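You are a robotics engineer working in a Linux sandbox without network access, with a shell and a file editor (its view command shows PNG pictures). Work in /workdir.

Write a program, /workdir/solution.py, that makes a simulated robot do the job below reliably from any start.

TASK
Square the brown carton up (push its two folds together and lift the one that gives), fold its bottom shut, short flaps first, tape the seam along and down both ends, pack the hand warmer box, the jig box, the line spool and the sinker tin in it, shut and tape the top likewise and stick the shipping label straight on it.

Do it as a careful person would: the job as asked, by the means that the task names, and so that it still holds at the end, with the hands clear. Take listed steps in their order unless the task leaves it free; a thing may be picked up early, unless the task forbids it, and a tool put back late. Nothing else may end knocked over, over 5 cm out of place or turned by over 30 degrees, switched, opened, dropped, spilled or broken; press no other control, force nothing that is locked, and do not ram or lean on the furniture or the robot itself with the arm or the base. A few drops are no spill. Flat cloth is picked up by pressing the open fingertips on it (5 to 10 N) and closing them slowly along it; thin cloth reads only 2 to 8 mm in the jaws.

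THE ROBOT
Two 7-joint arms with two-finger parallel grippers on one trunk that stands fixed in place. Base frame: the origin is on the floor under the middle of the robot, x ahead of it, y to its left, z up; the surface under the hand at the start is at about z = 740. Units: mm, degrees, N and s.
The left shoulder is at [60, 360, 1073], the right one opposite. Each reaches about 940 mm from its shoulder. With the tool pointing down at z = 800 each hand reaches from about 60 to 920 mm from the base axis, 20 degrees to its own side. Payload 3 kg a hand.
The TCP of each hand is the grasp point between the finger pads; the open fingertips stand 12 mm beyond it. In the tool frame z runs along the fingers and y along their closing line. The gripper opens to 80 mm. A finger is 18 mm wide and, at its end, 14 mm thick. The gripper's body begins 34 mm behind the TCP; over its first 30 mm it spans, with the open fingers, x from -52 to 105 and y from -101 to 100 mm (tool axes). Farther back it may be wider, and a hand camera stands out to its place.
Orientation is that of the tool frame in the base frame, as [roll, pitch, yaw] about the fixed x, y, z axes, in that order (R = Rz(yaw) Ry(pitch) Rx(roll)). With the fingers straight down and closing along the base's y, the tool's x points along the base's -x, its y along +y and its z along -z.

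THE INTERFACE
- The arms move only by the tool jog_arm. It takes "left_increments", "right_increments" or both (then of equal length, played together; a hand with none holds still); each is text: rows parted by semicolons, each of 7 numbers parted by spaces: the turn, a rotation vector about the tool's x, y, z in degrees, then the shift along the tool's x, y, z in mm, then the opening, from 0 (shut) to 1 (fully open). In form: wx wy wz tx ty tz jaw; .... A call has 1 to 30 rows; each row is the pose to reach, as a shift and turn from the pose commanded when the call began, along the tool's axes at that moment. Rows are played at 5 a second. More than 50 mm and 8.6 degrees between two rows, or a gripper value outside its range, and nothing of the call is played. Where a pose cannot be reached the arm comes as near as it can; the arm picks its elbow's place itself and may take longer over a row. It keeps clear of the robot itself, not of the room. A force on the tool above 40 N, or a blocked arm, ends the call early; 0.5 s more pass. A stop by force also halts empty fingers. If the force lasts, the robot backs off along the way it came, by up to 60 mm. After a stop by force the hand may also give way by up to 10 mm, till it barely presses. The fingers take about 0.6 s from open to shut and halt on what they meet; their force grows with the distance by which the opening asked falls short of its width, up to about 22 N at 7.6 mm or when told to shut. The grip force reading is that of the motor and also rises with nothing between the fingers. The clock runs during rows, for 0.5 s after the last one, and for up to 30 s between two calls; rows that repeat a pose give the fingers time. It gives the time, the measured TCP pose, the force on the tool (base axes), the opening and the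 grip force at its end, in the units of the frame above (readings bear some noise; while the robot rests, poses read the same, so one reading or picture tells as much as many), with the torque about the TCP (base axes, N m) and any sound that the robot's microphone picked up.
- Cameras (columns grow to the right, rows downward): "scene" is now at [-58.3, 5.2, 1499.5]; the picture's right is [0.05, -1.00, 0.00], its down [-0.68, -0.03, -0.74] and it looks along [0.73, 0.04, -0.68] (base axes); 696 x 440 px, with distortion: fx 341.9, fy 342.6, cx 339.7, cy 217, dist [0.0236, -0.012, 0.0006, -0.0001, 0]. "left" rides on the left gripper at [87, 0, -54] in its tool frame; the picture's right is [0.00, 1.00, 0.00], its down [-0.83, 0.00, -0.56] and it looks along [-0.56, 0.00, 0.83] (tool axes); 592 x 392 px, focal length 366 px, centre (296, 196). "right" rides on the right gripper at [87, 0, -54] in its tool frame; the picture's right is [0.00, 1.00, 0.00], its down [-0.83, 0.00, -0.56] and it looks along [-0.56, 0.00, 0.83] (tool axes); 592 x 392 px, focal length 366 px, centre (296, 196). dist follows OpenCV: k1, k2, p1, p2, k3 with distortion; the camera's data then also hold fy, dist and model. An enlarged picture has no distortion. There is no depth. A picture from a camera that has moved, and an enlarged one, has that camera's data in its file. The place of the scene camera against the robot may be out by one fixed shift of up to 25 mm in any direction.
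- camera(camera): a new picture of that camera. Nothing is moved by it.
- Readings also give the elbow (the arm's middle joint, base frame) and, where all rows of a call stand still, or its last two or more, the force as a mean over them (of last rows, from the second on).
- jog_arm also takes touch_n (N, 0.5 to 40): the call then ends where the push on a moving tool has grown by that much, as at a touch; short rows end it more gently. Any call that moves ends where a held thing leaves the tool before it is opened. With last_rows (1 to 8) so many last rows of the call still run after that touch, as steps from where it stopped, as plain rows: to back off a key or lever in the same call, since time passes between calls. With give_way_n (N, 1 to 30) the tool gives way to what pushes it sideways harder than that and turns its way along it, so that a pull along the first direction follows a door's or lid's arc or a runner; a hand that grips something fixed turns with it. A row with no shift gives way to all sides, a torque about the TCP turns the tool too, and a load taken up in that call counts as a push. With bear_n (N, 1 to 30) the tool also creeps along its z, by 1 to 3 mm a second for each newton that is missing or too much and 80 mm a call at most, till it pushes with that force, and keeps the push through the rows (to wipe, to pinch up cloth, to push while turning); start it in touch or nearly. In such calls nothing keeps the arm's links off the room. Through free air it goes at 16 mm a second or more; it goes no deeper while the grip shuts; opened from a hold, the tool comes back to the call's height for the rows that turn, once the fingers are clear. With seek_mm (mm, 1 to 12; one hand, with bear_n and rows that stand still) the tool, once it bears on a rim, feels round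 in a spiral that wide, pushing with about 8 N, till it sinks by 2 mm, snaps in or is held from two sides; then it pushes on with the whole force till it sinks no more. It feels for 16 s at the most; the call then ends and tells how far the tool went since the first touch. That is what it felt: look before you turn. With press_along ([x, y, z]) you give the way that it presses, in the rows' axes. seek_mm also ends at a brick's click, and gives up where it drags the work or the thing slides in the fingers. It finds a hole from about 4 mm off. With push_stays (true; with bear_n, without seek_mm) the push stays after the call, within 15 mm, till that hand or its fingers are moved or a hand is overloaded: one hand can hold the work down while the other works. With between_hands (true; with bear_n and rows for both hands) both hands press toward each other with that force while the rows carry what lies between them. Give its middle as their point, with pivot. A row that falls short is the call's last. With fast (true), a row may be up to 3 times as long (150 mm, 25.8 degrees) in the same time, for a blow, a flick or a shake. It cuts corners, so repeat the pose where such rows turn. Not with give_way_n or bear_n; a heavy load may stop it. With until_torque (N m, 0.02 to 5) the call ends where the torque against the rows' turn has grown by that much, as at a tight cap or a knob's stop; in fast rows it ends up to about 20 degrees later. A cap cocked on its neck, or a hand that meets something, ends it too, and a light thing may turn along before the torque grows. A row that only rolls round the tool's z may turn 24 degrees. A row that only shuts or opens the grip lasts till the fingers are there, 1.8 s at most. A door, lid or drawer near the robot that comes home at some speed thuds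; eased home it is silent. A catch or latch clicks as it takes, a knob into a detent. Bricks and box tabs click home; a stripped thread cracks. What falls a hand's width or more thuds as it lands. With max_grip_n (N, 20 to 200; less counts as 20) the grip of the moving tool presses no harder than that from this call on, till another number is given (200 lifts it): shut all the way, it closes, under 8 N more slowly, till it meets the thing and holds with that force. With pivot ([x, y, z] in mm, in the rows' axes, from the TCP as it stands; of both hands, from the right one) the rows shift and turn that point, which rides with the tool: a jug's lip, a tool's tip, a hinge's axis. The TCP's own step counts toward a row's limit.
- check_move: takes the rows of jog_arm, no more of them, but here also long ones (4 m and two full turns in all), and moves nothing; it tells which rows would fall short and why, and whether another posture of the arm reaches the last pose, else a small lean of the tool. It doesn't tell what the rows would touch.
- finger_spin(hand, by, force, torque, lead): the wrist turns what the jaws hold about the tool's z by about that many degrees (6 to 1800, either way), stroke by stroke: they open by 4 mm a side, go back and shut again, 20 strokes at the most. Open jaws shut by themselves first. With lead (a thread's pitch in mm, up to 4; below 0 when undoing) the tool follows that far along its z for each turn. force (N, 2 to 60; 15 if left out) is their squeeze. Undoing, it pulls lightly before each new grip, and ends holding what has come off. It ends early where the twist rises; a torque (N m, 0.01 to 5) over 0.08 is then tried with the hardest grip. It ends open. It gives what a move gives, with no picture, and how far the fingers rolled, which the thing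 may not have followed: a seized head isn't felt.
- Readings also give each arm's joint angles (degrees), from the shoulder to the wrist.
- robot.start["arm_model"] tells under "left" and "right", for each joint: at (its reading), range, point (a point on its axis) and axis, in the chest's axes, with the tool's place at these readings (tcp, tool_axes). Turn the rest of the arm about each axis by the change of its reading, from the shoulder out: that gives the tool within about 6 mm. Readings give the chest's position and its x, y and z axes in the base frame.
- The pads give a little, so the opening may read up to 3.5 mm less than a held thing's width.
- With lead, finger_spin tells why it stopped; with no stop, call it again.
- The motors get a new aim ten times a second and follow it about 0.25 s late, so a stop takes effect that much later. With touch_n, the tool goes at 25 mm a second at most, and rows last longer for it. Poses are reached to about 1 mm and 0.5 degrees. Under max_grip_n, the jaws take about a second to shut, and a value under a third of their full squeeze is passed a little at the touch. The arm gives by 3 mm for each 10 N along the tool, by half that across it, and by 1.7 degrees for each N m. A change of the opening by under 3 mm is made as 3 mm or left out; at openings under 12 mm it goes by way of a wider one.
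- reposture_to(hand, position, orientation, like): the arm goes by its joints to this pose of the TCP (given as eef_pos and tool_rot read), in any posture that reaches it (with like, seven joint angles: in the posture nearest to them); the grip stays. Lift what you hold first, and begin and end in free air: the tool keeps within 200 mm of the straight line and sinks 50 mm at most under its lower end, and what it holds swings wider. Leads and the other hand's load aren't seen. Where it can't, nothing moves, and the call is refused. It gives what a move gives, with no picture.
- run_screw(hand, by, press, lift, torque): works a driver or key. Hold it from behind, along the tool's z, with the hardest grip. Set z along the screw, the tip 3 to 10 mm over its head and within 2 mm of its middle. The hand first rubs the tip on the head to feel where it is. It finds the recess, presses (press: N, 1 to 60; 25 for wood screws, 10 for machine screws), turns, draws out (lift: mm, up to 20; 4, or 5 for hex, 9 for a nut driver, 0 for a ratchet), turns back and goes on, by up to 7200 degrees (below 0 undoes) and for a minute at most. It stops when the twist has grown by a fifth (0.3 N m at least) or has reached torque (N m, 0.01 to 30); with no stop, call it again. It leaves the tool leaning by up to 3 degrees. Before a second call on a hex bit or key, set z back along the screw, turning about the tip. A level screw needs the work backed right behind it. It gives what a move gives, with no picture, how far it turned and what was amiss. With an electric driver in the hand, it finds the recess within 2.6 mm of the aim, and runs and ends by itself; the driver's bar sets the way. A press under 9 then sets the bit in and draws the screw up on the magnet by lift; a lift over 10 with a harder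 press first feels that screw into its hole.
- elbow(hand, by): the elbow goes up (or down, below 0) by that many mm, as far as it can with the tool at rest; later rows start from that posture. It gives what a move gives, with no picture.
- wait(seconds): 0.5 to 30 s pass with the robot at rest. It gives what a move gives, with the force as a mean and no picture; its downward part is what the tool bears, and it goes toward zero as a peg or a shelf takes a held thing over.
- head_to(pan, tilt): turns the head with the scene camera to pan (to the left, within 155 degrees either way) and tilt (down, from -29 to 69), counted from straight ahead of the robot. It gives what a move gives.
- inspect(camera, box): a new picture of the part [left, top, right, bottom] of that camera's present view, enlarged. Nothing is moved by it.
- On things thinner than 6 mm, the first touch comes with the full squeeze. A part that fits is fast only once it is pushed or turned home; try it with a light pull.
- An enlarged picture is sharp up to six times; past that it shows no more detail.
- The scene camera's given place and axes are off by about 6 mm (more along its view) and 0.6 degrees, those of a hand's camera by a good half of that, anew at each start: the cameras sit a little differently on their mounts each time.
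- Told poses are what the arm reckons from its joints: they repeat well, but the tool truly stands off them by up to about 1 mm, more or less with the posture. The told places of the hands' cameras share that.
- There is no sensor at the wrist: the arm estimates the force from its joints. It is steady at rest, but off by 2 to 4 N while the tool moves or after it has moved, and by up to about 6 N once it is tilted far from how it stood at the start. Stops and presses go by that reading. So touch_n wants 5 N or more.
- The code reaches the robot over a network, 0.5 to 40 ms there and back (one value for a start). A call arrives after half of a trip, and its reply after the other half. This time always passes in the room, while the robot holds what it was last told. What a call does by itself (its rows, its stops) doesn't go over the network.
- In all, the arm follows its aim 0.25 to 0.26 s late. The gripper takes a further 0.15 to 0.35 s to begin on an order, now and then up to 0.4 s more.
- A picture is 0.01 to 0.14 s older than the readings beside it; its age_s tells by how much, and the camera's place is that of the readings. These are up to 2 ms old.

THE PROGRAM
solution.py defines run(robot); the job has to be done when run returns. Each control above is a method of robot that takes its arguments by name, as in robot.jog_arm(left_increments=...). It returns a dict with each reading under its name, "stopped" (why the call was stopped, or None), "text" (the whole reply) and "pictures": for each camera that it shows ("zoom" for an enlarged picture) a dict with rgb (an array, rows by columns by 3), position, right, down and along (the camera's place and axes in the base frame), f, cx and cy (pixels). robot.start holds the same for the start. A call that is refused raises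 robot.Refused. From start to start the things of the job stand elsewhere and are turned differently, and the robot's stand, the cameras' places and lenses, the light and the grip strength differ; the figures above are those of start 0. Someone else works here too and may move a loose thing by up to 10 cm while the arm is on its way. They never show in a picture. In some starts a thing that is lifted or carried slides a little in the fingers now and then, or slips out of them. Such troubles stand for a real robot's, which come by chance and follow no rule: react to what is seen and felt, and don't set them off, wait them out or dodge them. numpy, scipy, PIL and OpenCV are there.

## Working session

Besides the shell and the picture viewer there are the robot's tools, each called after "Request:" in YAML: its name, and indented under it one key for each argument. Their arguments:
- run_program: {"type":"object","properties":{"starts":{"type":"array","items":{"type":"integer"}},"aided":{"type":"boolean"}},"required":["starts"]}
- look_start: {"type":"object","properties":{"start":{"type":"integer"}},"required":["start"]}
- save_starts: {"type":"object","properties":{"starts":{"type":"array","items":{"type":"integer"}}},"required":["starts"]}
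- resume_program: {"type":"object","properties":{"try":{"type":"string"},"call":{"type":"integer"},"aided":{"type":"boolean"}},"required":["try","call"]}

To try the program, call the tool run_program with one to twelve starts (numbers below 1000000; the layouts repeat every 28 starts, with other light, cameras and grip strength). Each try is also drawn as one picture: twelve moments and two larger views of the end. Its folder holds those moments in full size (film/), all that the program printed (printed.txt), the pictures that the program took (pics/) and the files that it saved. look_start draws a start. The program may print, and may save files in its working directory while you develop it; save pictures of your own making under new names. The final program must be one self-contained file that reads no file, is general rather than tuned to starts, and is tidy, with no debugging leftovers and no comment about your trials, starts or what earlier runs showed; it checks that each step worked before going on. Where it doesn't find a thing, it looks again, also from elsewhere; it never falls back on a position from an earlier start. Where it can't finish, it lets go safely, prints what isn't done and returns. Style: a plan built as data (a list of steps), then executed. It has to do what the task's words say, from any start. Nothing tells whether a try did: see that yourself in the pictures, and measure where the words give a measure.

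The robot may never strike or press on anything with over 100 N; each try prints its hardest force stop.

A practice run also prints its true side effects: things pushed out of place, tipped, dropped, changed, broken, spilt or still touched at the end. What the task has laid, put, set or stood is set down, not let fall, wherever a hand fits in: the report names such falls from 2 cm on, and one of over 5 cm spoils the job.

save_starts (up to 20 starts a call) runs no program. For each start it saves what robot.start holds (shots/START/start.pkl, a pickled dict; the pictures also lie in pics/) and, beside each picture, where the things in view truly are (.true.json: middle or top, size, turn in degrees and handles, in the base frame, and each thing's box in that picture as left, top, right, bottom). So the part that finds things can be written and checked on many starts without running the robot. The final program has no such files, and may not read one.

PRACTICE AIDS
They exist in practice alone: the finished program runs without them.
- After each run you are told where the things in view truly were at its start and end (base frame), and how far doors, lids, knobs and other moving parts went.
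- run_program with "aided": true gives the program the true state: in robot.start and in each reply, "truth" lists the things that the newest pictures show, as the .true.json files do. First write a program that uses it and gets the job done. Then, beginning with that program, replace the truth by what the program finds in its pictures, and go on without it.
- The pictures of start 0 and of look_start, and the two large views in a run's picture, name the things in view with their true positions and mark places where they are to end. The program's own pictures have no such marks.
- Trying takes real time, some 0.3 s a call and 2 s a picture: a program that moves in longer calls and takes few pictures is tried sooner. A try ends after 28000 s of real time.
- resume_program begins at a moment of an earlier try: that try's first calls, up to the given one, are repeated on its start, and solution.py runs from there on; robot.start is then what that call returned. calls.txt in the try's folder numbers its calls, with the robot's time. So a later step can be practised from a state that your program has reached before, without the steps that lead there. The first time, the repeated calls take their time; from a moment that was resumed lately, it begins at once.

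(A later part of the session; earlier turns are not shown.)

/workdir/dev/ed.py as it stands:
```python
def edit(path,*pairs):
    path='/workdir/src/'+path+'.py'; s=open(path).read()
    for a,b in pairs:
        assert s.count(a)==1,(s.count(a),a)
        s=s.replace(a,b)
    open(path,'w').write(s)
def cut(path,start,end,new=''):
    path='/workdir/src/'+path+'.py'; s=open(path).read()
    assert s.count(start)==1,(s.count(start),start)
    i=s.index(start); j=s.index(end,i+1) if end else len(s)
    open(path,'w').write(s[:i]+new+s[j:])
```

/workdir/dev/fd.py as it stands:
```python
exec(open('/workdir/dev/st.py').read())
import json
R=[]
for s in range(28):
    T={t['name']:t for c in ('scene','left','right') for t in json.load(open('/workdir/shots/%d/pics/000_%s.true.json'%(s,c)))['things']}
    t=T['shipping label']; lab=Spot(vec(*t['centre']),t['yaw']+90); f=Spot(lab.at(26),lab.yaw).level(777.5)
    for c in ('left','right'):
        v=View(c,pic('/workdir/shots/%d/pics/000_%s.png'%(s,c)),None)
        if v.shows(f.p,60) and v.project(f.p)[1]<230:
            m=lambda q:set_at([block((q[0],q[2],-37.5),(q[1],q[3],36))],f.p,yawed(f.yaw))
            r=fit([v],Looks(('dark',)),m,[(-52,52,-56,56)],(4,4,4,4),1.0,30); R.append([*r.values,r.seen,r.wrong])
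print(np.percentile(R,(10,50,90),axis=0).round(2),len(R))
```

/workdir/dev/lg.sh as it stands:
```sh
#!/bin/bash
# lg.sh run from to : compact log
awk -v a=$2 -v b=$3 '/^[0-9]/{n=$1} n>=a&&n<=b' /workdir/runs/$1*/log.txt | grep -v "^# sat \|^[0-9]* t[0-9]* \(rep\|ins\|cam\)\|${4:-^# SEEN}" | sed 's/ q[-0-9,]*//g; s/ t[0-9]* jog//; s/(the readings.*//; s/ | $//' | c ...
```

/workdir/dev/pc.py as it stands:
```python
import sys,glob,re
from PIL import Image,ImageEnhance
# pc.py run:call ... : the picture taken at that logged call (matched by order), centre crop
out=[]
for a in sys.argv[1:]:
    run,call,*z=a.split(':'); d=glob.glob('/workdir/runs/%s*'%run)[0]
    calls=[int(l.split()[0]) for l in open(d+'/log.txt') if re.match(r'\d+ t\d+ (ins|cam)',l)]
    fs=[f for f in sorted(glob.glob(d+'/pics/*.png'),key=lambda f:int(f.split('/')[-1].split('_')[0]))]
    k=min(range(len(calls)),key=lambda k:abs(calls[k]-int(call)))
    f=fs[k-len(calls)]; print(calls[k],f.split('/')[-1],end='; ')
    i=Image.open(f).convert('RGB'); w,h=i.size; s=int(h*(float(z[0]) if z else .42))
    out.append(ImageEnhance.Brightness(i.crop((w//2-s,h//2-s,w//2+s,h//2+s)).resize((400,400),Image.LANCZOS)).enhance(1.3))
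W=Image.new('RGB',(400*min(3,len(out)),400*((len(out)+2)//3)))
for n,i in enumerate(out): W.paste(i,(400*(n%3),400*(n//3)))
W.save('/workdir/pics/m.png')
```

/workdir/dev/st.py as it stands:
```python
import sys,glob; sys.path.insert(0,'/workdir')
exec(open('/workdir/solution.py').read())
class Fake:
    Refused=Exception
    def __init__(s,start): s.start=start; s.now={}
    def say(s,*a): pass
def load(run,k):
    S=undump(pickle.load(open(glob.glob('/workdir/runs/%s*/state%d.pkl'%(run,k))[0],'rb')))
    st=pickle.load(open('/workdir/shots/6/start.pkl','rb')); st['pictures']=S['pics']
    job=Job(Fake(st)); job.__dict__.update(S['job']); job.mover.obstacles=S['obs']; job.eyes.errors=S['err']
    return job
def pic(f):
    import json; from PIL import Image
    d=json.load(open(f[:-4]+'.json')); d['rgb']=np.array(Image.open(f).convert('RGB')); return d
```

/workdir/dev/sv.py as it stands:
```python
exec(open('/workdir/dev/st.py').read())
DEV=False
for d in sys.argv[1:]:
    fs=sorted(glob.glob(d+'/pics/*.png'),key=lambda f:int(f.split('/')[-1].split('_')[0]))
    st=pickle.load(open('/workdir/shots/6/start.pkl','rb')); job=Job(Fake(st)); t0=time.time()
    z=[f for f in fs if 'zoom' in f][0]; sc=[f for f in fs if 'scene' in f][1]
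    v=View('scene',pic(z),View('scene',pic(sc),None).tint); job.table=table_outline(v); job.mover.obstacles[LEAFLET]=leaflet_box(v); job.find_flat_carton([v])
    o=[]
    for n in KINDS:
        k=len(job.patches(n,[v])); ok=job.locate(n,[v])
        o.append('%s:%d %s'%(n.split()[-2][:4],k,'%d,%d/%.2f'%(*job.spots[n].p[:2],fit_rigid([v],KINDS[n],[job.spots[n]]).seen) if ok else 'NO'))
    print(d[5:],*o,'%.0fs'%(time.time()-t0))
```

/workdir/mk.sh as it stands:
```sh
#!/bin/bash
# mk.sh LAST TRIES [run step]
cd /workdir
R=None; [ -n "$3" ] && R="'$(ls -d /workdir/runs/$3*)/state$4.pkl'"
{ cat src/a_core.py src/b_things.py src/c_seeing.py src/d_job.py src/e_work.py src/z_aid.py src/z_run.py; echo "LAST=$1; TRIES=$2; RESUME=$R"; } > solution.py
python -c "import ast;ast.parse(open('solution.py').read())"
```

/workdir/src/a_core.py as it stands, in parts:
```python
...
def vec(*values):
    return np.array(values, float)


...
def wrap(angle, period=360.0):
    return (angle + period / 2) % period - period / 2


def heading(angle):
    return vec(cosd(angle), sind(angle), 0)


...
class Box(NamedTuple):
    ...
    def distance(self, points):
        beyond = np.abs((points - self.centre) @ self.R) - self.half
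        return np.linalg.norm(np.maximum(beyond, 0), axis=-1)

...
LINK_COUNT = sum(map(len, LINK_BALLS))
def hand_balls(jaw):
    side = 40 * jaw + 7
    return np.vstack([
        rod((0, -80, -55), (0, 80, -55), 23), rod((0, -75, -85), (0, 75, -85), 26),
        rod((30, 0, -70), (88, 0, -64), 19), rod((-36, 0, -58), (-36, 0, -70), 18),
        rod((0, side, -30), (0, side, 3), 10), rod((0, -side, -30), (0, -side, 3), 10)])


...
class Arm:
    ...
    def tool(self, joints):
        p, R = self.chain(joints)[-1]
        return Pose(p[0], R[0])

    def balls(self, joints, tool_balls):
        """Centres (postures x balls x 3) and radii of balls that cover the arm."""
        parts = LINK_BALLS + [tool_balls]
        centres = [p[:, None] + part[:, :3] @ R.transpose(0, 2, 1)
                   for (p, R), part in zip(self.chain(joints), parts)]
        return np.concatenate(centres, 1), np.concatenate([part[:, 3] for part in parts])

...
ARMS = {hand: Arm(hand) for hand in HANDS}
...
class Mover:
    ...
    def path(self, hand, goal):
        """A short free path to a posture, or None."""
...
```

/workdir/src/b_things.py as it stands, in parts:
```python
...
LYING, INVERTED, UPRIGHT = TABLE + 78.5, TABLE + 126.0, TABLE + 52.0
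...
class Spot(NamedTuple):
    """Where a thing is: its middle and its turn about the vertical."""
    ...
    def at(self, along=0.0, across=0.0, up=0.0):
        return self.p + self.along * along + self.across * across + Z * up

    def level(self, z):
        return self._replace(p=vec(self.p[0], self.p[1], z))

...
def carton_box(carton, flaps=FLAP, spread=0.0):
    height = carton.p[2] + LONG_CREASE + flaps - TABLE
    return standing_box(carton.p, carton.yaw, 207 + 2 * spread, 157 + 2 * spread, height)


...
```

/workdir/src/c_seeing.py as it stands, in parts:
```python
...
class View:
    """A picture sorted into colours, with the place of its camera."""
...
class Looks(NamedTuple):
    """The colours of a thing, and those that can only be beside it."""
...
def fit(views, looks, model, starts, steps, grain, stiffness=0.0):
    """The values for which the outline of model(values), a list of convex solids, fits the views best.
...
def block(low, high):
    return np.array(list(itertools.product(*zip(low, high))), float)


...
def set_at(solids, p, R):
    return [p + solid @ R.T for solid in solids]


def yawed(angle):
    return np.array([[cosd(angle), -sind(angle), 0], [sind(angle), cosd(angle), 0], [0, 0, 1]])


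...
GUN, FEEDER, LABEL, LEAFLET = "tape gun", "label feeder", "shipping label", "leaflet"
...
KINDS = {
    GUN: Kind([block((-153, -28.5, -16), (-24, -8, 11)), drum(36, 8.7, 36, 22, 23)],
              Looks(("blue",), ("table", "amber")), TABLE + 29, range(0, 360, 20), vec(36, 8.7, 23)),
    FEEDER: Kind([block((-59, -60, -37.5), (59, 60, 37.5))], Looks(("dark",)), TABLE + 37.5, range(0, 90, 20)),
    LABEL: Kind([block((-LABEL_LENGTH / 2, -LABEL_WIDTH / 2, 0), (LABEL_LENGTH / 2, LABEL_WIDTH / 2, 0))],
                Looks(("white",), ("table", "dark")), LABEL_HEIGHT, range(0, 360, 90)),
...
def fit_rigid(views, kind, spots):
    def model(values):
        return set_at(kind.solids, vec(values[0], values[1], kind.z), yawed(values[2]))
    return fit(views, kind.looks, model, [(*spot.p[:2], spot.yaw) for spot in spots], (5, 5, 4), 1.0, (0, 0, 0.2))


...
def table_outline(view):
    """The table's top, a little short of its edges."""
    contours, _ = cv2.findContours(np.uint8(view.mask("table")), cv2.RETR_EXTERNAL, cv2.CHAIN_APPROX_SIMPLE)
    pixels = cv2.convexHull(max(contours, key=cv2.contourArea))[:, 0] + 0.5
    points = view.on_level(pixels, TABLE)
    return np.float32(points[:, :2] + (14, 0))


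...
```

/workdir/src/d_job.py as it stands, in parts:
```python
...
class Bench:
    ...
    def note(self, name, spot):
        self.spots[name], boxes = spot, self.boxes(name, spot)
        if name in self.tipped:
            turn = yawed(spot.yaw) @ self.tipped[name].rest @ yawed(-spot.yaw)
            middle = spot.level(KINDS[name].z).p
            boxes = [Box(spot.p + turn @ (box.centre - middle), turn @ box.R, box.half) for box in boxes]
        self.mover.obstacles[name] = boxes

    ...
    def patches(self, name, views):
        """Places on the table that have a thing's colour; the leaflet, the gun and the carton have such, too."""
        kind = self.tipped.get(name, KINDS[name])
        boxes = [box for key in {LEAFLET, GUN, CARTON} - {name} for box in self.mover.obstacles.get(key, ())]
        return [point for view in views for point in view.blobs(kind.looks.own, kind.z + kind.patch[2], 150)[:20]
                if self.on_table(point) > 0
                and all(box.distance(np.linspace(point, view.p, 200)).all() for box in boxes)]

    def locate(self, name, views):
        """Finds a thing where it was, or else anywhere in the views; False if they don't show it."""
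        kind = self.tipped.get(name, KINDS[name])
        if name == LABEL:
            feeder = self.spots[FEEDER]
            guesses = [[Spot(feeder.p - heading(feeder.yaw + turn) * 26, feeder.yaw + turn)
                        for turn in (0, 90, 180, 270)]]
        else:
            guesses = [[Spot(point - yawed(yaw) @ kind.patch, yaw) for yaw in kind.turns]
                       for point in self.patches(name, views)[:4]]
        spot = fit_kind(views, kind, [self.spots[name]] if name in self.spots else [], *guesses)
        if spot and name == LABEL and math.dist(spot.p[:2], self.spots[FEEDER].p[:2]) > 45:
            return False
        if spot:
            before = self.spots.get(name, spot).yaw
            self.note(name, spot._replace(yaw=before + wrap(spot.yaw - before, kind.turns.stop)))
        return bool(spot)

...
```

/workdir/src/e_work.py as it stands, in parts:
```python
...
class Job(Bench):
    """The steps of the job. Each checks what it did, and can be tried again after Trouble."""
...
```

```bash
cd /workdir && sed -i 's/v.shows(f.p,60) and v.project(f.p)\[1\]<230/v.shows(f.p,45) and (v.project(f.p)[1]<230 or abs(v.project(f.p)[0]-296)>200)/' dev/fd.py && python dev/fd.py; sed -i "s/for c in ('left','right'):/for c in ('scene',):/; s/ and (v.project(f.p)\[1\]<230 or abs(v.project(f.p)\[0\]-296)>200)//" dev/fd.py; cat > dev/fd2.py <<'E'
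exec(open('/workdir/dev/st.py').read())
for d in sorted(glob.glob('runs/06[4-6]*'))+glob.glob('runs/061*5'):
    fs=sorted(glob.glob(d+'/pics/*.png'),key=lambda f:int(f.split('/')[-1].split('_')[0]))
    st=pickle.load(open('/workdir/shots/6/start.pkl','rb')); job=Job(Fake(st))
    z=[f for f in fs if 'zoom' in f][0]; sc=[f for f in fs if 'scene' in f][1]
    v=View('scene',pic(z),View('scene',pic(sc),None).tint); job.table=table_outline(v)
    p=job.patches(FEEDER,[v])[0]; o=[]
    r0=fit_rigid([v],KINDS[FEEDER],[Spot(p,y) for y in KINDS[FEEDER].turns]); job.note(FEEDER,Spot(vec(*r0.values[:2],777.5),r0.values[2])); job.locate(LABEL,[v]); lab=job.spots.get(LABEL)
    if not lab: continue
    f=Spot(lab.at(26),lab.yaw).level(777.5)
    m=lambda q:set_at([block((q[0],q[2],-37.5),(q[1],q[3],36))],f.p,yawed(f.yaw))
    r=fit([v],Looks(('dark',)),m,[(-52,52,-56,56)],(4,4,4,4),1.0,30)
    k=KINDS[FEEDER]._replace(solids=[block((-53,-56,-37.5),(53,56,36))]); r1=fit_rigid([v],k,[Spot(p,y) for y in k.turns])
    print(d,r.values.round(),'%.2f'%r0.wrong,'%.2f'%r1.wrong,(r1.values[:2]-f.p[:2]).round(),round(wrap(r1.values[2]-f.yaw,90)))
E
python dev/fd2.py
```

```text
[[-5.306e+01  5.342e+01 -6.643e+01  5.369e+01  4.200e-01  0.000e+00]
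 [-4.943e+01  5.846e+01 -5.648e+01  5.656e+01  5.200e-01  0.000e+00]
 [-4.106e+01  6.742e+01 -5.192e+01  6.266e+01  5.700e-01  1.000e-02]] 13
runs/064_start0 [-46.  55. -58.  58.] 0.03 0.00 [6. 1.] 3
runs/064_start1 [-44.  54. -57.  58.] 0.05 0.00 [6. 2.] 1
runs/064_start14 [-45.  53. -57.  56.] 0.07 0.00 [ 5. -2.] -1
runs/064_start8 [-45.  52. -57.  58.] 0.06 0.00 [ 5. -0.] -1
runs/065_start0 [-46.  54. -58.  58.] 0.04 0.00 [6. 1.] 2
runs/065_start1 [-45.  54. -57.  58.] 0.05 0.00 [6. 2.] 1
runs/065_start8 [-46.  52. -58.  57.] 0.07 0.00 [ 6. -0.] 0
runs/066_start2 [-47.  55. -58.  56.] 0.05 0.00 [5. 2.] 0
runs/061_start5 [-43.  53. -57.  55.] 0.06 0.01 [ 8. -1.] 0
```

```bash
cd /workdir && python - <<'E'
import sys; sys.path.insert(0,'dev')
from ed import *
edit('c_seeing',('block((-59, -60, -37.5), (59, 60, 37.5))','block((-53, -55, -37.5), (53, 55, 36.5))'))
edit('d_job',('heading(feeder.yaw + turn) * 26','heading(feeder.yaw + turn) * 31'),('self.spots[FEEDER].p[:2]) > 45','self.spots[FEEDER].p[:2]) > 50'))
E
./mk.sh 99 4; python dev/sv.py runs/066* runs/064_start14 runs/061_start5
```

```text
066_start2 tape:2 760,-533/0.99 labe:2 901,61/0.56 ship:6 874,46/0.76 warm:1 733,0/0.59 jig:2 569,-2/0.65 line:1 723,139/0.74 sink:1 614,99/0.79 2s
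064_start14 tape:2 640,-502/0.96 labe:2 752,79/0.51 ship:8 723,90/0.84 warm:1 611,-13/0.67 jig:1 496,32/0.63 line:1 494,209/0.85 sink:1 622,190/0.80 1s
061_start5 tape:2 769,-671/0.94 labe:1 892,-164/0.50 ship:5 858,-163/0.92 warm:1 657,140/0.69 jig:3 546,-114/0.54 line:1 566,75/0.81 sink:1 732,-7/0.84 2s
```

Request:
run_program:
  starts: [2,3,4,7]
  aided: true

```text
start 2: the program ran to its end; ended at 1168 s after 699 calls; force stops 0; side effects: jig box was let fall 3 cm into its place; line spool was let fall 2 cm into its place; picture: runs/067_start2/film.png
truly, at the start (base frame, mm): brown carton middle [700.0, -175.0, 742.0], turned -90.0 degrees; hand warmer box middle [741.0, 0.0, 757.0], turned -15.0 degrees; brown carton inside top [655.0, -175.0, 818.0], turned -90.0 degrees; jig box middle [578.0, -2.0, 753.0], turned -20.0 degrees; line spool middle [732.0, 141.0, 752.0], turned 130.0 degrees; sinker tin middle [624.0, 101.0, 754.0], turned -124.0 degrees; shipping label middle [880.0, 47.0, 815.0], turned -60.0 degrees; brown carton back bottom flap middle [611.0, -325.0, 751.0], turned to 0.0 degrees (shut 90.0, open 0.0); brown carton right bottom flap middle [615.0, -350.0, 744.0], turned to -0.0 degrees (shut 90.0, open 0.0); brown carton front bottom flap middle [611.0, -175.0, 742.0], turned to 0.0 degrees (shut 90.0, open 0.0); brown carton left bottom flap middle [615.0, -150.0, 748.0], turned to 0.0 degrees (shut 90.0, open 0.0); brown carton back wall middle [700.0, -325.0, 751.0], turned to 178.0 degrees (shut 90.0, open 0.0); brown carton left wall middle [700.0, -150.0, 748.0], turned to 2.0 degrees (shut 90.0, open 0.0); brown carton back top flap middle [789.0, -325.0, 751.0], turned to 0.0 degrees (shut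 90.0, open 0.0); brown carton front top flap middle [789.0, -175.0, 742.0], turned to 0.0 degrees (shut 90.0, open 0.0); brown carton left top flap middle [785.0, -150.0, 748.0], turned to 0.0 degrees (shut 90.0, open 0.0)
truly, at the end (base frame, mm): brown carton middle [742.0, -108.0, 792.0], turned -70.0 degrees; shipping label middle [880.0, 47.0, 815.0], turned -60.0 degrees
truly, parts that move: brown carton back bottom flap turns from 90 (shut) to 0 (open) degrees: 0 at the start, -2.9 to 90.3 on the way, 90 at the end; brown carton right bottom flap turns from 90 (shut) to 0 (open) degrees: -0 at the start, -0 to 142.6 on the way, 89.7 at the end; brown carton front bottom flap turns from 90 (shut) to 0 (open) degrees: 0 at the start, 0 to 90.3 on the way, 90 at the end; brown carton left bottom flap turns from 90 (shut) to 0 (open) degrees: 0 at the start, 0 to 139.7 on the way, 89.7 at the end; brown carton back wall turns from 90 (shut) to 0 (open) degrees: 178 at the start, 45 to 178 on the way, 90.4 at the end; brown carton left wall turns from 90 (shut) to 0 (open) degrees: 2 at the start, 2 to 135.1 on the way, 89.6 at the end; brown carton back top flap turns from 90 (shut) to 0 (open) degrees: 0 at the start, -88.2 to 90.3 on the way, 89.9 at the end; brown carton front top flap turns from 90 (shut) to 0 (open) degrees: 0 at the start, -84.5 to 90.3 on the way, 90.2 at the end
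0@0; 1@31 [630. -60.] 120; 2@31; 3@123; 4@144; 5@164; slip [ 0.2  0.  -1.6] -0.0 0.8 -0.9 -0.4 -0.2 -8.4 -0.5 off -2/48 -4/48 6@177 snap; 7@248; 8@275; 9@296; 10@314; 11@330; 12@361; 13@390; 14@418; 15@448; 16@465; slip [ 0.5  0.2 -1.8] -0.3 0.5 -0.5 -0.8 -0.2 -8.3 -0.4 off -1/47 -2/48 17@478 snap; label [ 32.8 -36.7  45.5 -54.6] 0.5 0.12 stuck None   TROUBLE #618 stick the label on the label doesn't lie flat and straight on the carton
stuck (array([623.2, 252.4]), np.float64(-75.5))   TROUBLE #645 stick the label on the label doesn't lie flat and straight on the carton
stuck None   TROUBLE #672 stick the label on the label doesn't lie flat and straight on the carton
stuck None   TROUBLE #699 stick the label on the label doesn't lie flat and straight on the carton

start 3: the program ran to its end; ended at 1287 s after 774 calls; force stops 0; side effects: hand warmer box was let fall 2 cm into its place; jig box was let fall 2 cm into its place; picture: runs/067_start3/film.png
truly, at the start (base frame, mm): brown carton middle [680.0, -193.0, 742.0], turned -91.0 degrees; hand warmer box middle [614.0, -12.0, 757.0], turned -22.0 degrees; brown carton inside top [635.0, -192.0, 818.0], turned -91.0 degrees; jig box middle [824.0, 158.0, 753.0], turned -8.0 degrees; line spool middle [620.0, 108.0, 752.0], turned -127.0 degrees; sinker tin middle [564.0, 214.0, 754.0], turned -3.0 degrees; shipping label middle [887.0, 15.0, 815.0], turned -76.0 degrees; brown carton front bottom flap middle [591.0, -191.0, 742.0], turned to 0.0 degrees (shut 90.0, open 0.0); brown carton left bottom flap middle [595.0, -166.0, 748.0], turned to 0.0 degrees (shut 90.0, open 0.0); brown carton back bottom flap middle [589.0, -341.0, 751.0], turned to 0.0 degrees (shut 90.0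, open 0.0); brown carton left wall middle [680.0, -168.0, 748.0], turned to 2.0 degrees (shut 90.0, open 0.0); brown carton back wall middle [677.0, -343.0, 751.0], turned to 178.0 degrees (shut 90.0, open 0.0); brown carton left top flap middle [765.0, -169.0, 748.0], turned to 0.0 degrees (shut 90.0, open 0.0); brown carton front top flap middle [768.0, -194.0, 742.0], turned to 0.0 degrees (shut 90.0, open 0.0); brown carton back top flap middle [766.0, -344.0, 751.0], turned to 0.0 degrees (shut 90.0, open 0.0)
truly, at the end (base frame, mm): brown carton middle [705.0, -20.0, 792.0], turned -62.0 degrees; hand warmer box middle [625.0, 10.0, 764.0], turned -137.0 degrees; brown carton inside top [637.0, -55.0, 748.0], turned -62.0 degrees; jig box middle [652.0, -111.0, 760.0], turned 46.0 degrees; line spool middle [592.0, -70.0, 758.0], turned -79.0 degrees; sinker tin middle [684.0, -37.0, 759.0], turned -130.0 degrees; shipping label middle [887.0, 15.0, 815.0], turned -76.0 degrees; brown carton right top flap middle [667.0, -113.0, 839.0], turned to 90.0 degrees (shut 90.0, open 0.0); brown carton right wall middle [685.0, -146.0, 792.0], turned to 89.2 degrees (shut 90.0, open 0.0); brown carton back top flap middle [604.0, -75.0, 843.0], turned to 90.1 degrees (shut 90.0, open 0.0); brown carton front top flap middle [671.0, -37.0, 843.0], turned to 90.3 degrees (shut 90.0, open 0.0); brown carton right bottom flap middle [667.0, -113.0, 745.0], turned to 89.7 degrees (shut 90.0, open 0.0); brown carton back wall middle [570.0, -93.0, 792.0], turned to 90.8 degrees (shut 90.0, open 0.0); brown carton left top flap middle [608.0, 0.0, 839.0], turned to 90.0 degrees (shut 90.0, open 0.0); leaflet middle [1084.0, -288.0, 873.0], turned -89.0 degrees; blue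 tape gun middle [803.0, -558.0, 769.0], turned -3.0 degrees
truly, parts that move: brown carton front bottom flap turns from 90 (shut) to 0 (open) degrees: 0 at the start, 0 to 90.3 on the way, 90 at the end; brown carton left bottom flap turns from 90 (shut) to 0 (open) degrees: 0 at the start, 0 to 144.7 on the way, 89.7 at the end; brown carton back bottom flap turns from 90 (shut) to 0 (open) degrees: 0 at the start, -2.9 to 90.3 on the way, 90 at the end; brown carton left wall turns from 90 (shut) to 0 (open) degrees: 2 at the start, 2 to 135.1 on the way, 89.2 at the end; brown carton back wall turns from 90 (shut) to 0 (open) degrees: 178 at the start, 45 to 178 on the way, 90.8 at the end; brown carton left top flap turns from 90 (shut) to 0 (open) degrees: 0 at the start, -79.8 to 138.7 on the way, 90 at the end; brown carton front top flap turns from 90 (shut) to 0 (open) degrees: 0 at the start, -86.1 to 90.3 on the way, 90.3 at the end; brown carton back top flap turns from 90 (shut) to 0 (open) degrees: 0 at the start, -88.4 to 90.3 on the way, 90.1 at the end
0@0; 1@31 [630. -60.] 120; 2@31; 3@88; 4@109; 5@129; slip [ 0.3  0.2 -2.7] -1.6 climb -0.2 -1.3 -1.9 -0.8 -9.5 -1.5 off -0/48 -2/48 6@142 snap; 7@209; 8@236; 9@257; 10@275; 11@291;   TROUBLE #331 pack the jig box stopped in row 4 (left hand): the held thing left the tool; the commanded pose is now the measured one
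rests 4716/0.56/0.00 3254/0.58/0.10 1157/0.45/0.25 12@322; 13@383; 14@412; 15@444; 16@461; slip [ 0.1  0.3 -2.1] -0.8 climb -0.7 -2.1 -2.6 -2.4 -10.2 -0.5 off -1/47 -2/48   TROUBLE #541 tape the top there is no tape on the right end
off -1/47 -2/48 slip [ 0.8  0.2 -2.8] -1.4 climb -0.4 -2.1 -2.4 -2.0 -8.9 -1.6 off -1/47 -2/48   TROUBLE #619 tape the top there is no tape on the right end
off -2/48 -1/47 slip [ 0.4 -0.1 -2.1] -0.9 0.9 -1.8 -1.8 -1.5 -9.7 -1.2 off -2/47 -1/47   TROUBLE #696 tape the top there is no tape on the right end
off -1/47 -2/47 slip [-0.2  0.4 -3. ] -0.5 climb -0.6 -1.8 -2.6 -2.0 -10.4 -0.9 off -1/47 -1/47   TROUBLE #773 tape the top there is no tape on the right end

start 4: the program ran to its end; ended at 970 s after 599 calls; force stops 0; side effects: hand warmer box was let fall 2 cm into its place; jig box was let fall 2 cm into its place; line spool was let fall 3 cm into its place; picture: runs/067_start4/film.png
truly, at the start (base frame, mm): hand warmer box middle [580.0, 122.0, 757.0], turned 11.0 degrees; brown carton inside top [655.0, -225.0, 818.0], turned -90.0 degrees; jig box middle [649.0, -49.0, 753.0], turned -124.0 degrees; line spool middle [784.0, 137.0, 752.0], turned 129.0 degrees; sinker tin middle [675.0, 191.0, 754.0], turned 10.0 degrees; shipping label middle [839.0, -30.0, 815.0], turned -77.0 degrees; brown carton back bottom flap middle [611.0, -375.0, 751.0], turned to 0.0 degrees (shut 90.0, open 0.0); brown carton front bottom flap middle [611.0, -225.0, 742.0], turned to 0.0 degrees (shut 90.0, open 0.0); brown carton left bottom flap middle [615.0, -200.0, 748.0], turned to 0.0 degrees (shut 90.0, open 0.0); brown carton back wall middle [700.0, -375.0, 751.0], turned to 178.0 degrees (shut 90.0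, open 0.0); brown carton left wall middle [700.0, -200.0, 748.0], turned to 2.0 degrees (shut 90.0, open 0.0); brown carton back top flap middle [789.0, -375.0, 751.0], turned to 0.0 degrees (shut 90.0, open 0.0); brown carton front top flap middle [789.0, -225.0, 742.0], turned to 0.0 degrees (shut 90.0, open 0.0); brown carton left top flap middle [785.0, -200.0, 748.0], turned to 0.0 degrees (shut 90.0, open 0.0); label feeder middle [865.0, -24.0, 777.0], turned -77.0 degrees; blue tape gun middle [808.0, -571.0, 769.0], turned 33.0 degrees
truly, at the end (base frame, mm): brown carton middle [701.0, -18.0, 792.0], turned -61.0 degrees; hand warmer box middle [617.0, 5.0, 764.0], turned -134.0 degrees; brown carton inside top [634.0, -55.0, 748.0], turned -61.0 degrees; jig box middle [652.0, -117.0, 760.0], turned -134.0 degrees; line spool middle [594.0, -70.0, 758.0], turned -175.0 degrees; sinker tin middle [680.0, -39.0, 759.0], turned -107.0 degrees; shipping label middle [839.0, -30.0, 815.0], turned -77.0 degrees
truly, parts that move: brown carton back bottom flap turns from 90 (shut) to 0 (open) degrees: 0 at the start, -2.9 to 90.3 on the way, 90 at the end; brown carton front bottom flap turns from 90 (shut) to 0 (open) degrees: 0 at the start, 0 to 90.3 on the way, 90 at the end; brown carton left bottom flap turns from 90 (shut) to 0 (open) degrees: 0 at the start, 0 to 141.8 on the way, 89.7 at the end; brown carton back wall turns from 90 (shut) to 0 (open) degrees: 178 at the start, 45 to 178 on the way, 90.5 at the end; brown carton left wall turns from 90 (shut) to 0 (open) degrees: 2 at the start, 2 to 135.1 on the way, 89.5 at the end; brown carton back top flap turns from 90 (shut) to 0 (open) degrees: 0 at the start, -88.6 to 90 on the way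, 53 at the end; brown carton front top flap turns from 90 (shut) to 0 (open) degrees: 0 at the start, -85.1 to 89.2 on the way, 52.5 at the end; brown carton left top flap turns from 90 (shut) to 0 (open) degrees: 0 at the start, -80 to 138.5 on the way, 87.5 at the end
0@0; 1@31 [630. -60.] 120;   TROUBLE #78 square the carton up stopped in row 1 (left hand): the held thing left the tool; the commanded pose is now the measured one
rests 4909/0.57/0.00 3076/0.59/0.09 1816/0.47/0.16   TROUBLE #115 square the carton up stopped in row 4 (left hand): the held thing left the tool; the commanded pose is now the measured one
rests 4849/0.56/0.00 3221/0.52/0.08 1232/0.37/0.16 2@31; 3@193; 4@215; 5@235; slip [ 0.9 -0.9 -1.9] -0.1 -0.6 -1.0 -1.0 -1.0 -9.4 -0.8 off -1/47 -2/48 6@248 snap; 7@316; 8@343; 9@364; 10@382;   TROUBLE #398 pack the hand warmer box the poses are out of reach
11@398; 12@434; 13@462; 14@490; 15@520; 16@537;   TROUBLE #570 tape the top stopped (right hand): the held thing left the tool; the commanded pose is now the measured one
rests 15463/0.90/0.00 10488/0.76/0.12 10446/0.55/0.06 13233/0.82/0.08   TROUBLE #588 tape the top the poses are out of reach
  TROUBLE #595 tape the top the poses are out of reach
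  TROUBLE #599 tape the top the poses are out of reach

start 7: the program ran to its end; ended at 1020 s after 584 calls; force stops 0; side effects: hand warmer box was let fall 3 cm into its place; jig box was let fall 3 cm into its place; picture: runs/067_start7/film.png
truly, at the start (base frame, mm): brown carton middle [700.0, -175.0, 742.0], turned -90.0 degrees; hand warmer box middle [740.0, -1.0, 757.0], turned -17.0 degrees; brown carton inside top [655.0, -175.0, 818.0], turned -90.0 degrees; jig box middle [606.0, 30.0, 753.0], turned -114.0 degrees; line spool middle [702.0, 122.0, 752.0], turned -131.0 degrees; sinker tin middle [656.0, 227.0, 754.0], turned 165.0 degrees; shipping label middle [845.0, 104.0, 815.0], turned -96.0 degrees; brown carton back bottom flap middle [611.0, -325.0, 751.0], turned to 0.0 degrees (shut 90.0, open 0.0); brown carton back wall middle [700.0, -325.0, 751.0], turned to 178.0 degrees (shut 90.0, open 0.0); brown carton front bottom flap middle [611.0, -175.0, 742.0], turned to 0.0 degrees (shut 90.0, open 0.0); brown carton left bottom flap middle [615.0, -150.0, 748.0], turned to 0.0 degrees (shut 90.0, open 0.0); brown carton left wall middle [700.0, -150.0, 748.0], turned to 2.0 degrees (shut 90.0, open 0.0); brown carton back top flap middle [789.0, -325.0, 751.0], turned to 0.0 degrees (shut 90.0, open 0.0); brown carton front top flap middle [789.0, -175.0, 742.0], turned to 0.0 degrees (shut 90.0, open 0.0); brown carton left top flap middle [785.0, -150.0, 748.0], turned to 0.0 degrees (shut 90.0, open 0.0); label feeder middle [871.0, 102.0, 777.0], turned -96.0 degrees
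truly, at the end (base frame, mm): brown carton middle [703.0, -23.0, 792.0], turned -63.0 degrees; shipping label middle [661.0, -43.0, 845.0], turned -153.0 degrees
truly, parts that move: brown carton back bottom flap turns from 90 (shut) to 0 (open) degrees: 0 at the start, -2.9 to 90.3 on the way, 90 at the end; brown carton back wall turns from 90 (shut) to 0 (open) degrees: 178 at the start, 45 to 178 on the way, 90.4 at the end; brown carton front bottom flap turns from 90 (shut) to 0 (open) degrees: 0 at the start, 0 to 90.3 on the way, 90 at the end; brown carton left bottom flap turns from 90 (shut) to 0 (open) degrees: 0 at the start, 0 to 139 on the way, 89.7 at the end; brown carton left wall turns from 90 (shut) to 0 (open) degrees: 2 at the start, 2 to 135.1 on the way, 89.6 at the end; brown carton back top flap turns from 90 (shut) to 0 (open) degrees: 0 at the start, -87.5 to 90.3 on the way, 90.1 at the end; brown carton front top flap turns from 90 (shut) to 0 (open) degrees: 0 at the start, -84.6 to 90.3 on the way, 90.3 at the end; brown carton left top flap turns from 90 (shut) to 0 (open) degrees: 0 at the start, -80.6 to 138.6 on the way, 90 at the end
0@0; 1@31 [630. -60.] 120; 2@31; 3@110; 4@131; 5@151; slip [-0.   0.3 -0.5] 0.3 -0.4 -0.7 -0.5 -0.0 -6.8 -0.1 off 0/48 -1/47 6@164 snap; 7@232; 8@259; 9@280; 10@298; 11@312; 12@343; 13@371; 14@399; 15@431; 16@448; slip [-1.1  0.6  2.1] -0.1 -1.1 -0.5 -0.3 -0.3 -7.3 0.0 off -0/48 -0/48 17@461 snap; label [ 7.9 -0.  -0.1 -8.2] 0.67 0.03 stuck (array([-0.1,  1.7]), np.float64(0.3)) 18@527; 19@582;
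```

```bash
cd /workdir && dev/lg.sh 067_start2 545 600 "^# XX" | cut -c1-150 | head -50; grep -n "^# sat the .* end" runs/067_start3/log.txt | tr '\n' ' '
```

```text
# STEP 18 stick the label on
548 l4 r4 | L 467,383,1198 F-0,1,1 g60 R 745,-290,1001 F-1,1,-2 g60
555 l3 r3 | L 570,69,820 F2,2,2 g60 R 696,-186,815 F-2,-0,0 g60
556 l3 r3 | L 577,54,818 F1,2,2 g60 R 689,-172,814 F-2,2,-2 g60
557 l6 r6 | L 583,46,818 F-5,16,2 g60 R 685,-165,815 F6,-11,-1 g60
# MOVED hand warmer box 661.0 -72.0 764.0 -142.0
# MOVED jig box 673.0 -197.0 760.0 36.0
# MOVED line spool 623.0 -142.0 758.0 168.0
# MOVED sinker tin 717.0 -125.0 759.0 147.0
558 l12 r12 | L 595,-39,818 F-4,17,1 g60 R 673,-260,815 F3,-11,-1 g60
559 l4 r4 | L 587,-22,819 F-0,1,1 g60 R 678,-275,814 F0,1,-1 g60
560 l3 r3 | L 581,-9,919 F1,3,1 g60 R 684,-289,913 F-2,1,-0 g60
# fit 81460 0.74 0.005
#   C 667 -135 110 90 90 90 90 90 err [-1.   1.5] 0.0 in=668,-135,748/-70
568 l4 | L 466,383,1198 F0,2,2 g80 R 467,-462,1198 F-1,1,-2 g60
# SEEN shipping label [-1.8 -0.5  0. ] 0.1
573 l4 | L 788,38,962 F-2,1,0 g28 R 467,-462,1198 F-3,-1,-3 g60
575 l5 | L 824,13,860 F8,2,28 g28 R 466,-463,1198 F0,-0,-2 g60
576 l4 | L 836,19,844 F6,1,25 g28 R 466,-463,1198 F0,0,-2 g60
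577 l8 | L 835,20,855 F1,-0,2 g0 R 467,-463,1198 F0,0,-2 g60
578 l8 | L 844,26,887 F-0,-0,-0 g0 R 467,-463,1198 F0,0,-2 g60
579 l15 | L 817,11,1027 F-2,1,-3 g0 R 467,-462,1198 F-0,0,-1 g60
580 l4 r4 | L 817,11,1027 F-2,1,-3 g0 R 467,-462,1198 F-0,0,-1 g36
593 l6 r6 | L 718,-92,987 F3,3,1 g0 R 734,-232,970 F-2,-1,-1 g36
594 l6 | L 716,-91,931 F3,2,3 g0 R 734,-232,970 F-2,-1,-2 g36
595 l4 | L 716,-91,923 F3,4,4 g0 R 734,-232,970 F-1,-1,-2 g36
596 l9 | L 710,-69,887 F4,1,4 g0 R 734,-232,970 F-1,1,-3 g36
597 r5 | L 710,-69,888 F3,1,4 g0 R 711,-169,885 F-2,1,-1 g36
598 r8 | L 710,-69,888 F3,2,3 g0 R 710,-168,859 F-3,-1,4 g36
599 l4 | L 710,-69,888 F4,2,3 g24 R 710,-168,859 F-3,-1,4 g36
600 l10 | L 695,-31,888 F6,1,3 g24 R 710,-168,859 F-3,-1,5 g36
265:# sat the left end 29 269:# sat the right end 29 683:# sat the left end 24 687:# sat the right end 0 715:# sat the left end 24 719:# sat the right end 0 800:# sat the left end 24 804:# sat the right end 1 832:# sat the left end 24 836:# sat the right end 1 915:# sat the left end 24 919:# sat the right end 1 947:# sat the left end 24 951:# sat the right end 1 1033:# sat the left end 24 1037:# sat the right end 0 
```

```bash
cd /workdir && awk '/^[0-9]/{n=$1} n>=555' runs/067_start4/log.txt | cut -c1-175 | sed 's/ q[-0-9,]*//g' | grep -v "^[0-9]* t[0-9]* ins"; awk '/^[0-9]/{n=$1} n>=395&&n<=405' runs/067_start4/log.txt | grep "^#"
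```

```text
555 t919 rep r d1 | L 466,383,1199 F-2,-1,2 g80 R 779,-612,947 F-0,1,-1 g48 | 
556 t0 cam {'camera': 'right'} |  | taken
# SEEN tape gun [ 0.3 -0.7  0. ] -0.4
557 t921 jog r5 | L 466,383,1199 F-1,2,0 g80 R 779,-612,818 F-0,1,0 g48 | 
558 t0 cam {'camera': 'right'} |  | taken
# SEEN tape gun [ 0.3 -1.2  0. ] -0.4
# SEEN tape gun [ 0.3 -0.7  0. ] -0.4
559 t923 jog r1 | L 466,383,1199 F-0,1,-0 g80 R 778,-612,777 F0,1,-0 g48 | 
560 t925 jog r4 | L 466,383,1199 F-0,1,-0 g80 R 778,-612,777 F-1,0,-1 g22 | 
561 t0 cam {'camera': 'right'} |  | taken
562 t926 jog r4 | L 466,382,1199 F-1,1,0 g80 R 778,-612,807 F-1,1,-5 g22 | 
563 t928 jog r4 | L 466,383,1199 F0,1,2 g80 R 778,-612,906 F1,1,-5 g22 | 
564 t930 jog l4 r4 | L 466,382,1199 F1,1,2 g48 R 778,-612,906 F1,1,-5 g22 | 
565 t932 rep l d0 | L 595,235,1086 F-2,0,0 g48 R 778,-612,907 F1,1,-4 g22 | 
566 t934 rep l d0 | L 603,2,949 F0,0,0 g48 R 778,-613,907 F1,1,-4 g22 | 
567 t936 rep r d2 | L 603,2,949 F-1,-0,1 g48 R 771,-608,870 F-1,0,-6 g22 | 
568 t937 rep r d4 | L 603,2,949 F1,-0,0 g48 R 803,-609,936 F-2,1,-5 g22 | 
569 t939 rep r d4 | L 603,2,949 F-1,-0,0 g48 R 816,-576,986 F0,2,-5 g22 | 
570 t941 rep r d3 | L 603,2,949 F1,-1,-0 g48 R 811,-504,1054 F-0,0,-2 g0 | stopped (right hand): the held thing left the tool; the commanded pose is no
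# TROUBLE stopped (right hand): the held thing left the tool; the commanded pose is now the measured one
571 t943 jog r4 | L 603,2,949 F1,-1,-0 g48 R 811,-504,1054 F-0,0,-2 g40 | 
# MOVED blue tape gun 885.0 -475.0 769.0 103.0
572 t945 rep l d2 | L 595,236,1086 F0,-1,-2 g48 R 811,-504,1054 F-1,0,-3 g40 | 
573 t947 rep l d2 | L 466,383,1198 F-1,-2,2 g48 R 812,-503,1055 F-1,1,-2 g40 | 
574 t948 rep r d0 | L 466,383,1198 F-2,-0,0 g48 R 770,-516,1029 F1,3,-2 g40 | 
575 t950 rep r d1 | L 466,382,1198 F0,-1,1 g48 R 683,-547,1094 F1,2,-2 g40 | 
576 t952 rep r d3 | L 466,382,1198 F-2,-1,-1 g48 R 569,-532,1163 F2,2,-1 g40 | 
577 t953 rep r d0 | L 466,382,1198 F-1,-2,-0 g48 R 466,-463,1198 F-0,1,-1 g40 | 
# fit 107466 0.91 0.001
#   C 635 -56 119 89 54 89 57 90 err [ 1.  -0.9] -0.3 in=634,-55,748/-61
# SEEN shipping label [-1.  -0.9  0. ] -0.2
# SEEN shipping label [-0.2 -0.9  0. ] -0.2
583 t956 rep r d4 | L 466,382,1198 F-1,0,0 g48 R 635,-531,1168 F-0,2,-0 g40 | 
584 t958 rep r d0 | L 466,382,1198 F-0,-1,-0 g48 R 766,-606,1023 F0,2,0 g40 | 
585 t0 cam {'camera': 'right'} |  | taken
586 t960 rep r d1 | L 466,382,1198 F-2,-1,-1 g48 R 788,-526,1013 F0,0,-1 g40 | 
587 t962 rep r d1 | L 466,382,1198 F-1,-1,0 g48 R 802,-441,1023 F0,2,-1 g40 | 
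588 t0 cam {'camera': 'right'} |  | taken
# SEEN tape gun [6.2 1.4 0. ] -2.5
# TROUBLE the poses are out of reach
589 t964 rep r d2 | L 466,382,1198 F0,-1,0 g48 R 705,-478,1123 F-1,1,0 g40 | 
590 t966 rep r d2 | L 466,382,1198 F0,-0,2 g48 R 587,-483,1182 F0,1,-0 g40 | 
591 t968 rep r d0 | L 466,383,1198 F1,-0,0 g48 R 466,-463,1198 F1,1,-1 g40 | 
# fit 107763 0.91 0.001
#   C 635 -56 119 90 53 91 57 91 err [ 1.  -0.9] -0.3 in=634,-55,748/-61
# SEEN shipping label [-0.8 -1.   0. ] 0.0
# SEEN shipping label [-0.2 -0.9  0. ] -0.2
# TROUBLE the poses are out of reach
# fit 107819 0.91 0.001
#   C 635 -56 119 90 54 93 57 93 err [ 1.1 -0.9] -0.2 in=634,-55,748/-61
# SEEN shipping label [-0.8 -1.   0. ] -0.2
# SEEN shipping label [-0.2 -0.9  0. ] -0.2
# TROUBLE the poses are out of reach
# fit 176568 0.95 0.001
#   C 635 -58 114 89 -49 -46 -53 -46 err [ 1.8 -1.9] 0.3 in=633,-56,748/-66
# STEP 11 pack the hand warmer box
# TROUBLE the poses are out of reach
# fit 175960 0.95 0.001
#   C 635 -58 114 89 -49 -46 -53 -46 err [ 1.9 -2.2] 0.2 in=633,-56,748/-66
# SEEN shipping label [-1.6 -0.7  0. ] -0.7
# SEEN shipping label [-0.2 -0.9  0. ] -0.2
# SEEN line spool [-0.2 -1.3  0. ] 0.1
# SEEN line spool [-0.1 -0.9  0. ] -0.2
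# SEEN sinker tin [ 0.6 -0.3  0. ] 0.0
# SEEN sinker tin [ 0.3 -1.4  0. ] -0.3
# SEEN hand warmer box [ 0.8 -1.4  0. ] 0.3
# SEEN jig box [-2.3 -0.3  0. ] 2.4
# SEEN jig box [ 0.4 -0.9  0. ] -0.4
```

```bash
cd /workdir && grep "^57[4-7] " runs/067_start2/log.txt | cut -c1-120; python - <<'E'
exec(open('/workdir/dev/st.py').read())
import re
job=load('067_start2',18); c=Spot(vec(667,-135,UPRIGHT),110); box=carton_box(c,3); print(box.half,box.centre)
for l in open('runs/067_start2/log.txt'):
    if re.match('57[5-7] ',l):
        q=vec(*eval(re.search(r' q([-0-9,]+)',l)[1])); C,r=ARMS['left'].balls(q,hand_balls(.35)); d=box.distance(C[0])-r; k=d.argmin()
        print(k,LINK_COUNT,d[k].round(),C[0,k].round(),r[k], 'hand',d[LINK_COUNT:].min().round(), ARMS['left'].tool(q).p.round(), ARMS['left'].tool(q).R.round(2).T.tolist())
E
python dev/pc.py 067_start3:463 067_start3:540 067_start3:618 067_start3:208; grep -n "^53[0-9] \|^54[01] " runs/067_start3/log.txt | cut -c1-90
```

```text
574 t979 rep l q61,63,-46,72,-6,38,-14 d2 | L 797,-1,919 F-1,1,-1 g28 R 466,-463,1198 F-1,-0,-1 g60 | 
575 t980 jog l5 q51,69,-38,61,-5,38,-16 | L 824,13,860 F8,2,28 g28 R 466,-463,1198 F0,-0,-2 g60 | 
576 t981 jog l4 q48,73,-37,56,-4,39,-16 | L 836,19,844 F6,1,25 g28 R 466,-463,1198 F0,0,-2 g60 | 
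577 t984 jog l8 q51,72,-41,59,-7,38,-13 | L 835,20,855 F1,-0,2 g0 R 467,-463,1198 F0,0,-2 g60 | 
[103.5  78.5  53. ] [ 667. -135.  793.]
25 25 -0.0 [739. -40. 851.] 23.0 hand -0.0 [823.   7. 863.] [[-0.49, 0.87, -0.02], [0.65, 0.38, 0.66], [0.58, 0.31, -0.75]]
33 25 -5.0 [736. -39. 853.] 26.0 hand -5.0 [833.  18. 837.] [[-0.5, 0.86, -0.01], [0.65, 0.39, 0.65], [0.57, 0.32, -0.76]]
33 25 2.0 [737. -35. 863.] 26.0 hand 2.0 [835.  22. 857.] [[-0.51, 0.86, 0.01], [0.61, 0.35, 0.71], [0.61, 0.36, -0.7]]
461 509_zoom.png; 541 594_right.png; 619 674_right.png; 209 244_right.png; 660:530 t920 jog r4 q-68,72,53,95,-94,24,-145 | L 466,382,1198 F-0,1,-3 g0 R 745,-572,776 
662:531 t922 jog r3 q-70,69,56,99,-90,26,-147 | L 466,382,1198 F-0,1,-3 g0 R 744,-572,817 
663:532 t924 jog r3 q-78,60,69,104,-77,35,-154 | L 466,382,1198 F0,1,-3 g0 R 745,-572,945 
664:533 t0 cam {'camera': 'right'} |  | taken
666:534 t926 rep r q-39,16,25,116,-33,56,-122 d1 | L 466,382,1198 F0,0,-3 g0 R 610,-558,96
667:535 t928 rep r q1,-28,-19,128,11,77,-89 d0 | L 466,382,1198 F0,1,-3 g0 R 467,-463,1198
668:536 t0 ins {'camera': 'scene', 'box': [226, 137, 434, 297]} |  | 2.76 times; it has an
669:537 t0 ins {'camera': 'left', 'box': [121, 63, 479, 339]} |  | 1.42 times; it has an f
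670:538 t0 ins {'camera': 'right', 'box': [103, 53, 471, 337]} |  | 1.38 times; it has an 
684:539 t931 rep r q-3,4,-3,103,9,76,-102 d4 | L 466,383,1198 F0,1,-3 g0 R 637,-392,1141 F
685:540 t933 rep r q-7,36,14,78,7,74,-116 d0 | L 466,382,1198 F1,1,-2 g0 R 756,-281,1001 F
686:541 t0 cam {'camera': 'right'} |  | taken
```

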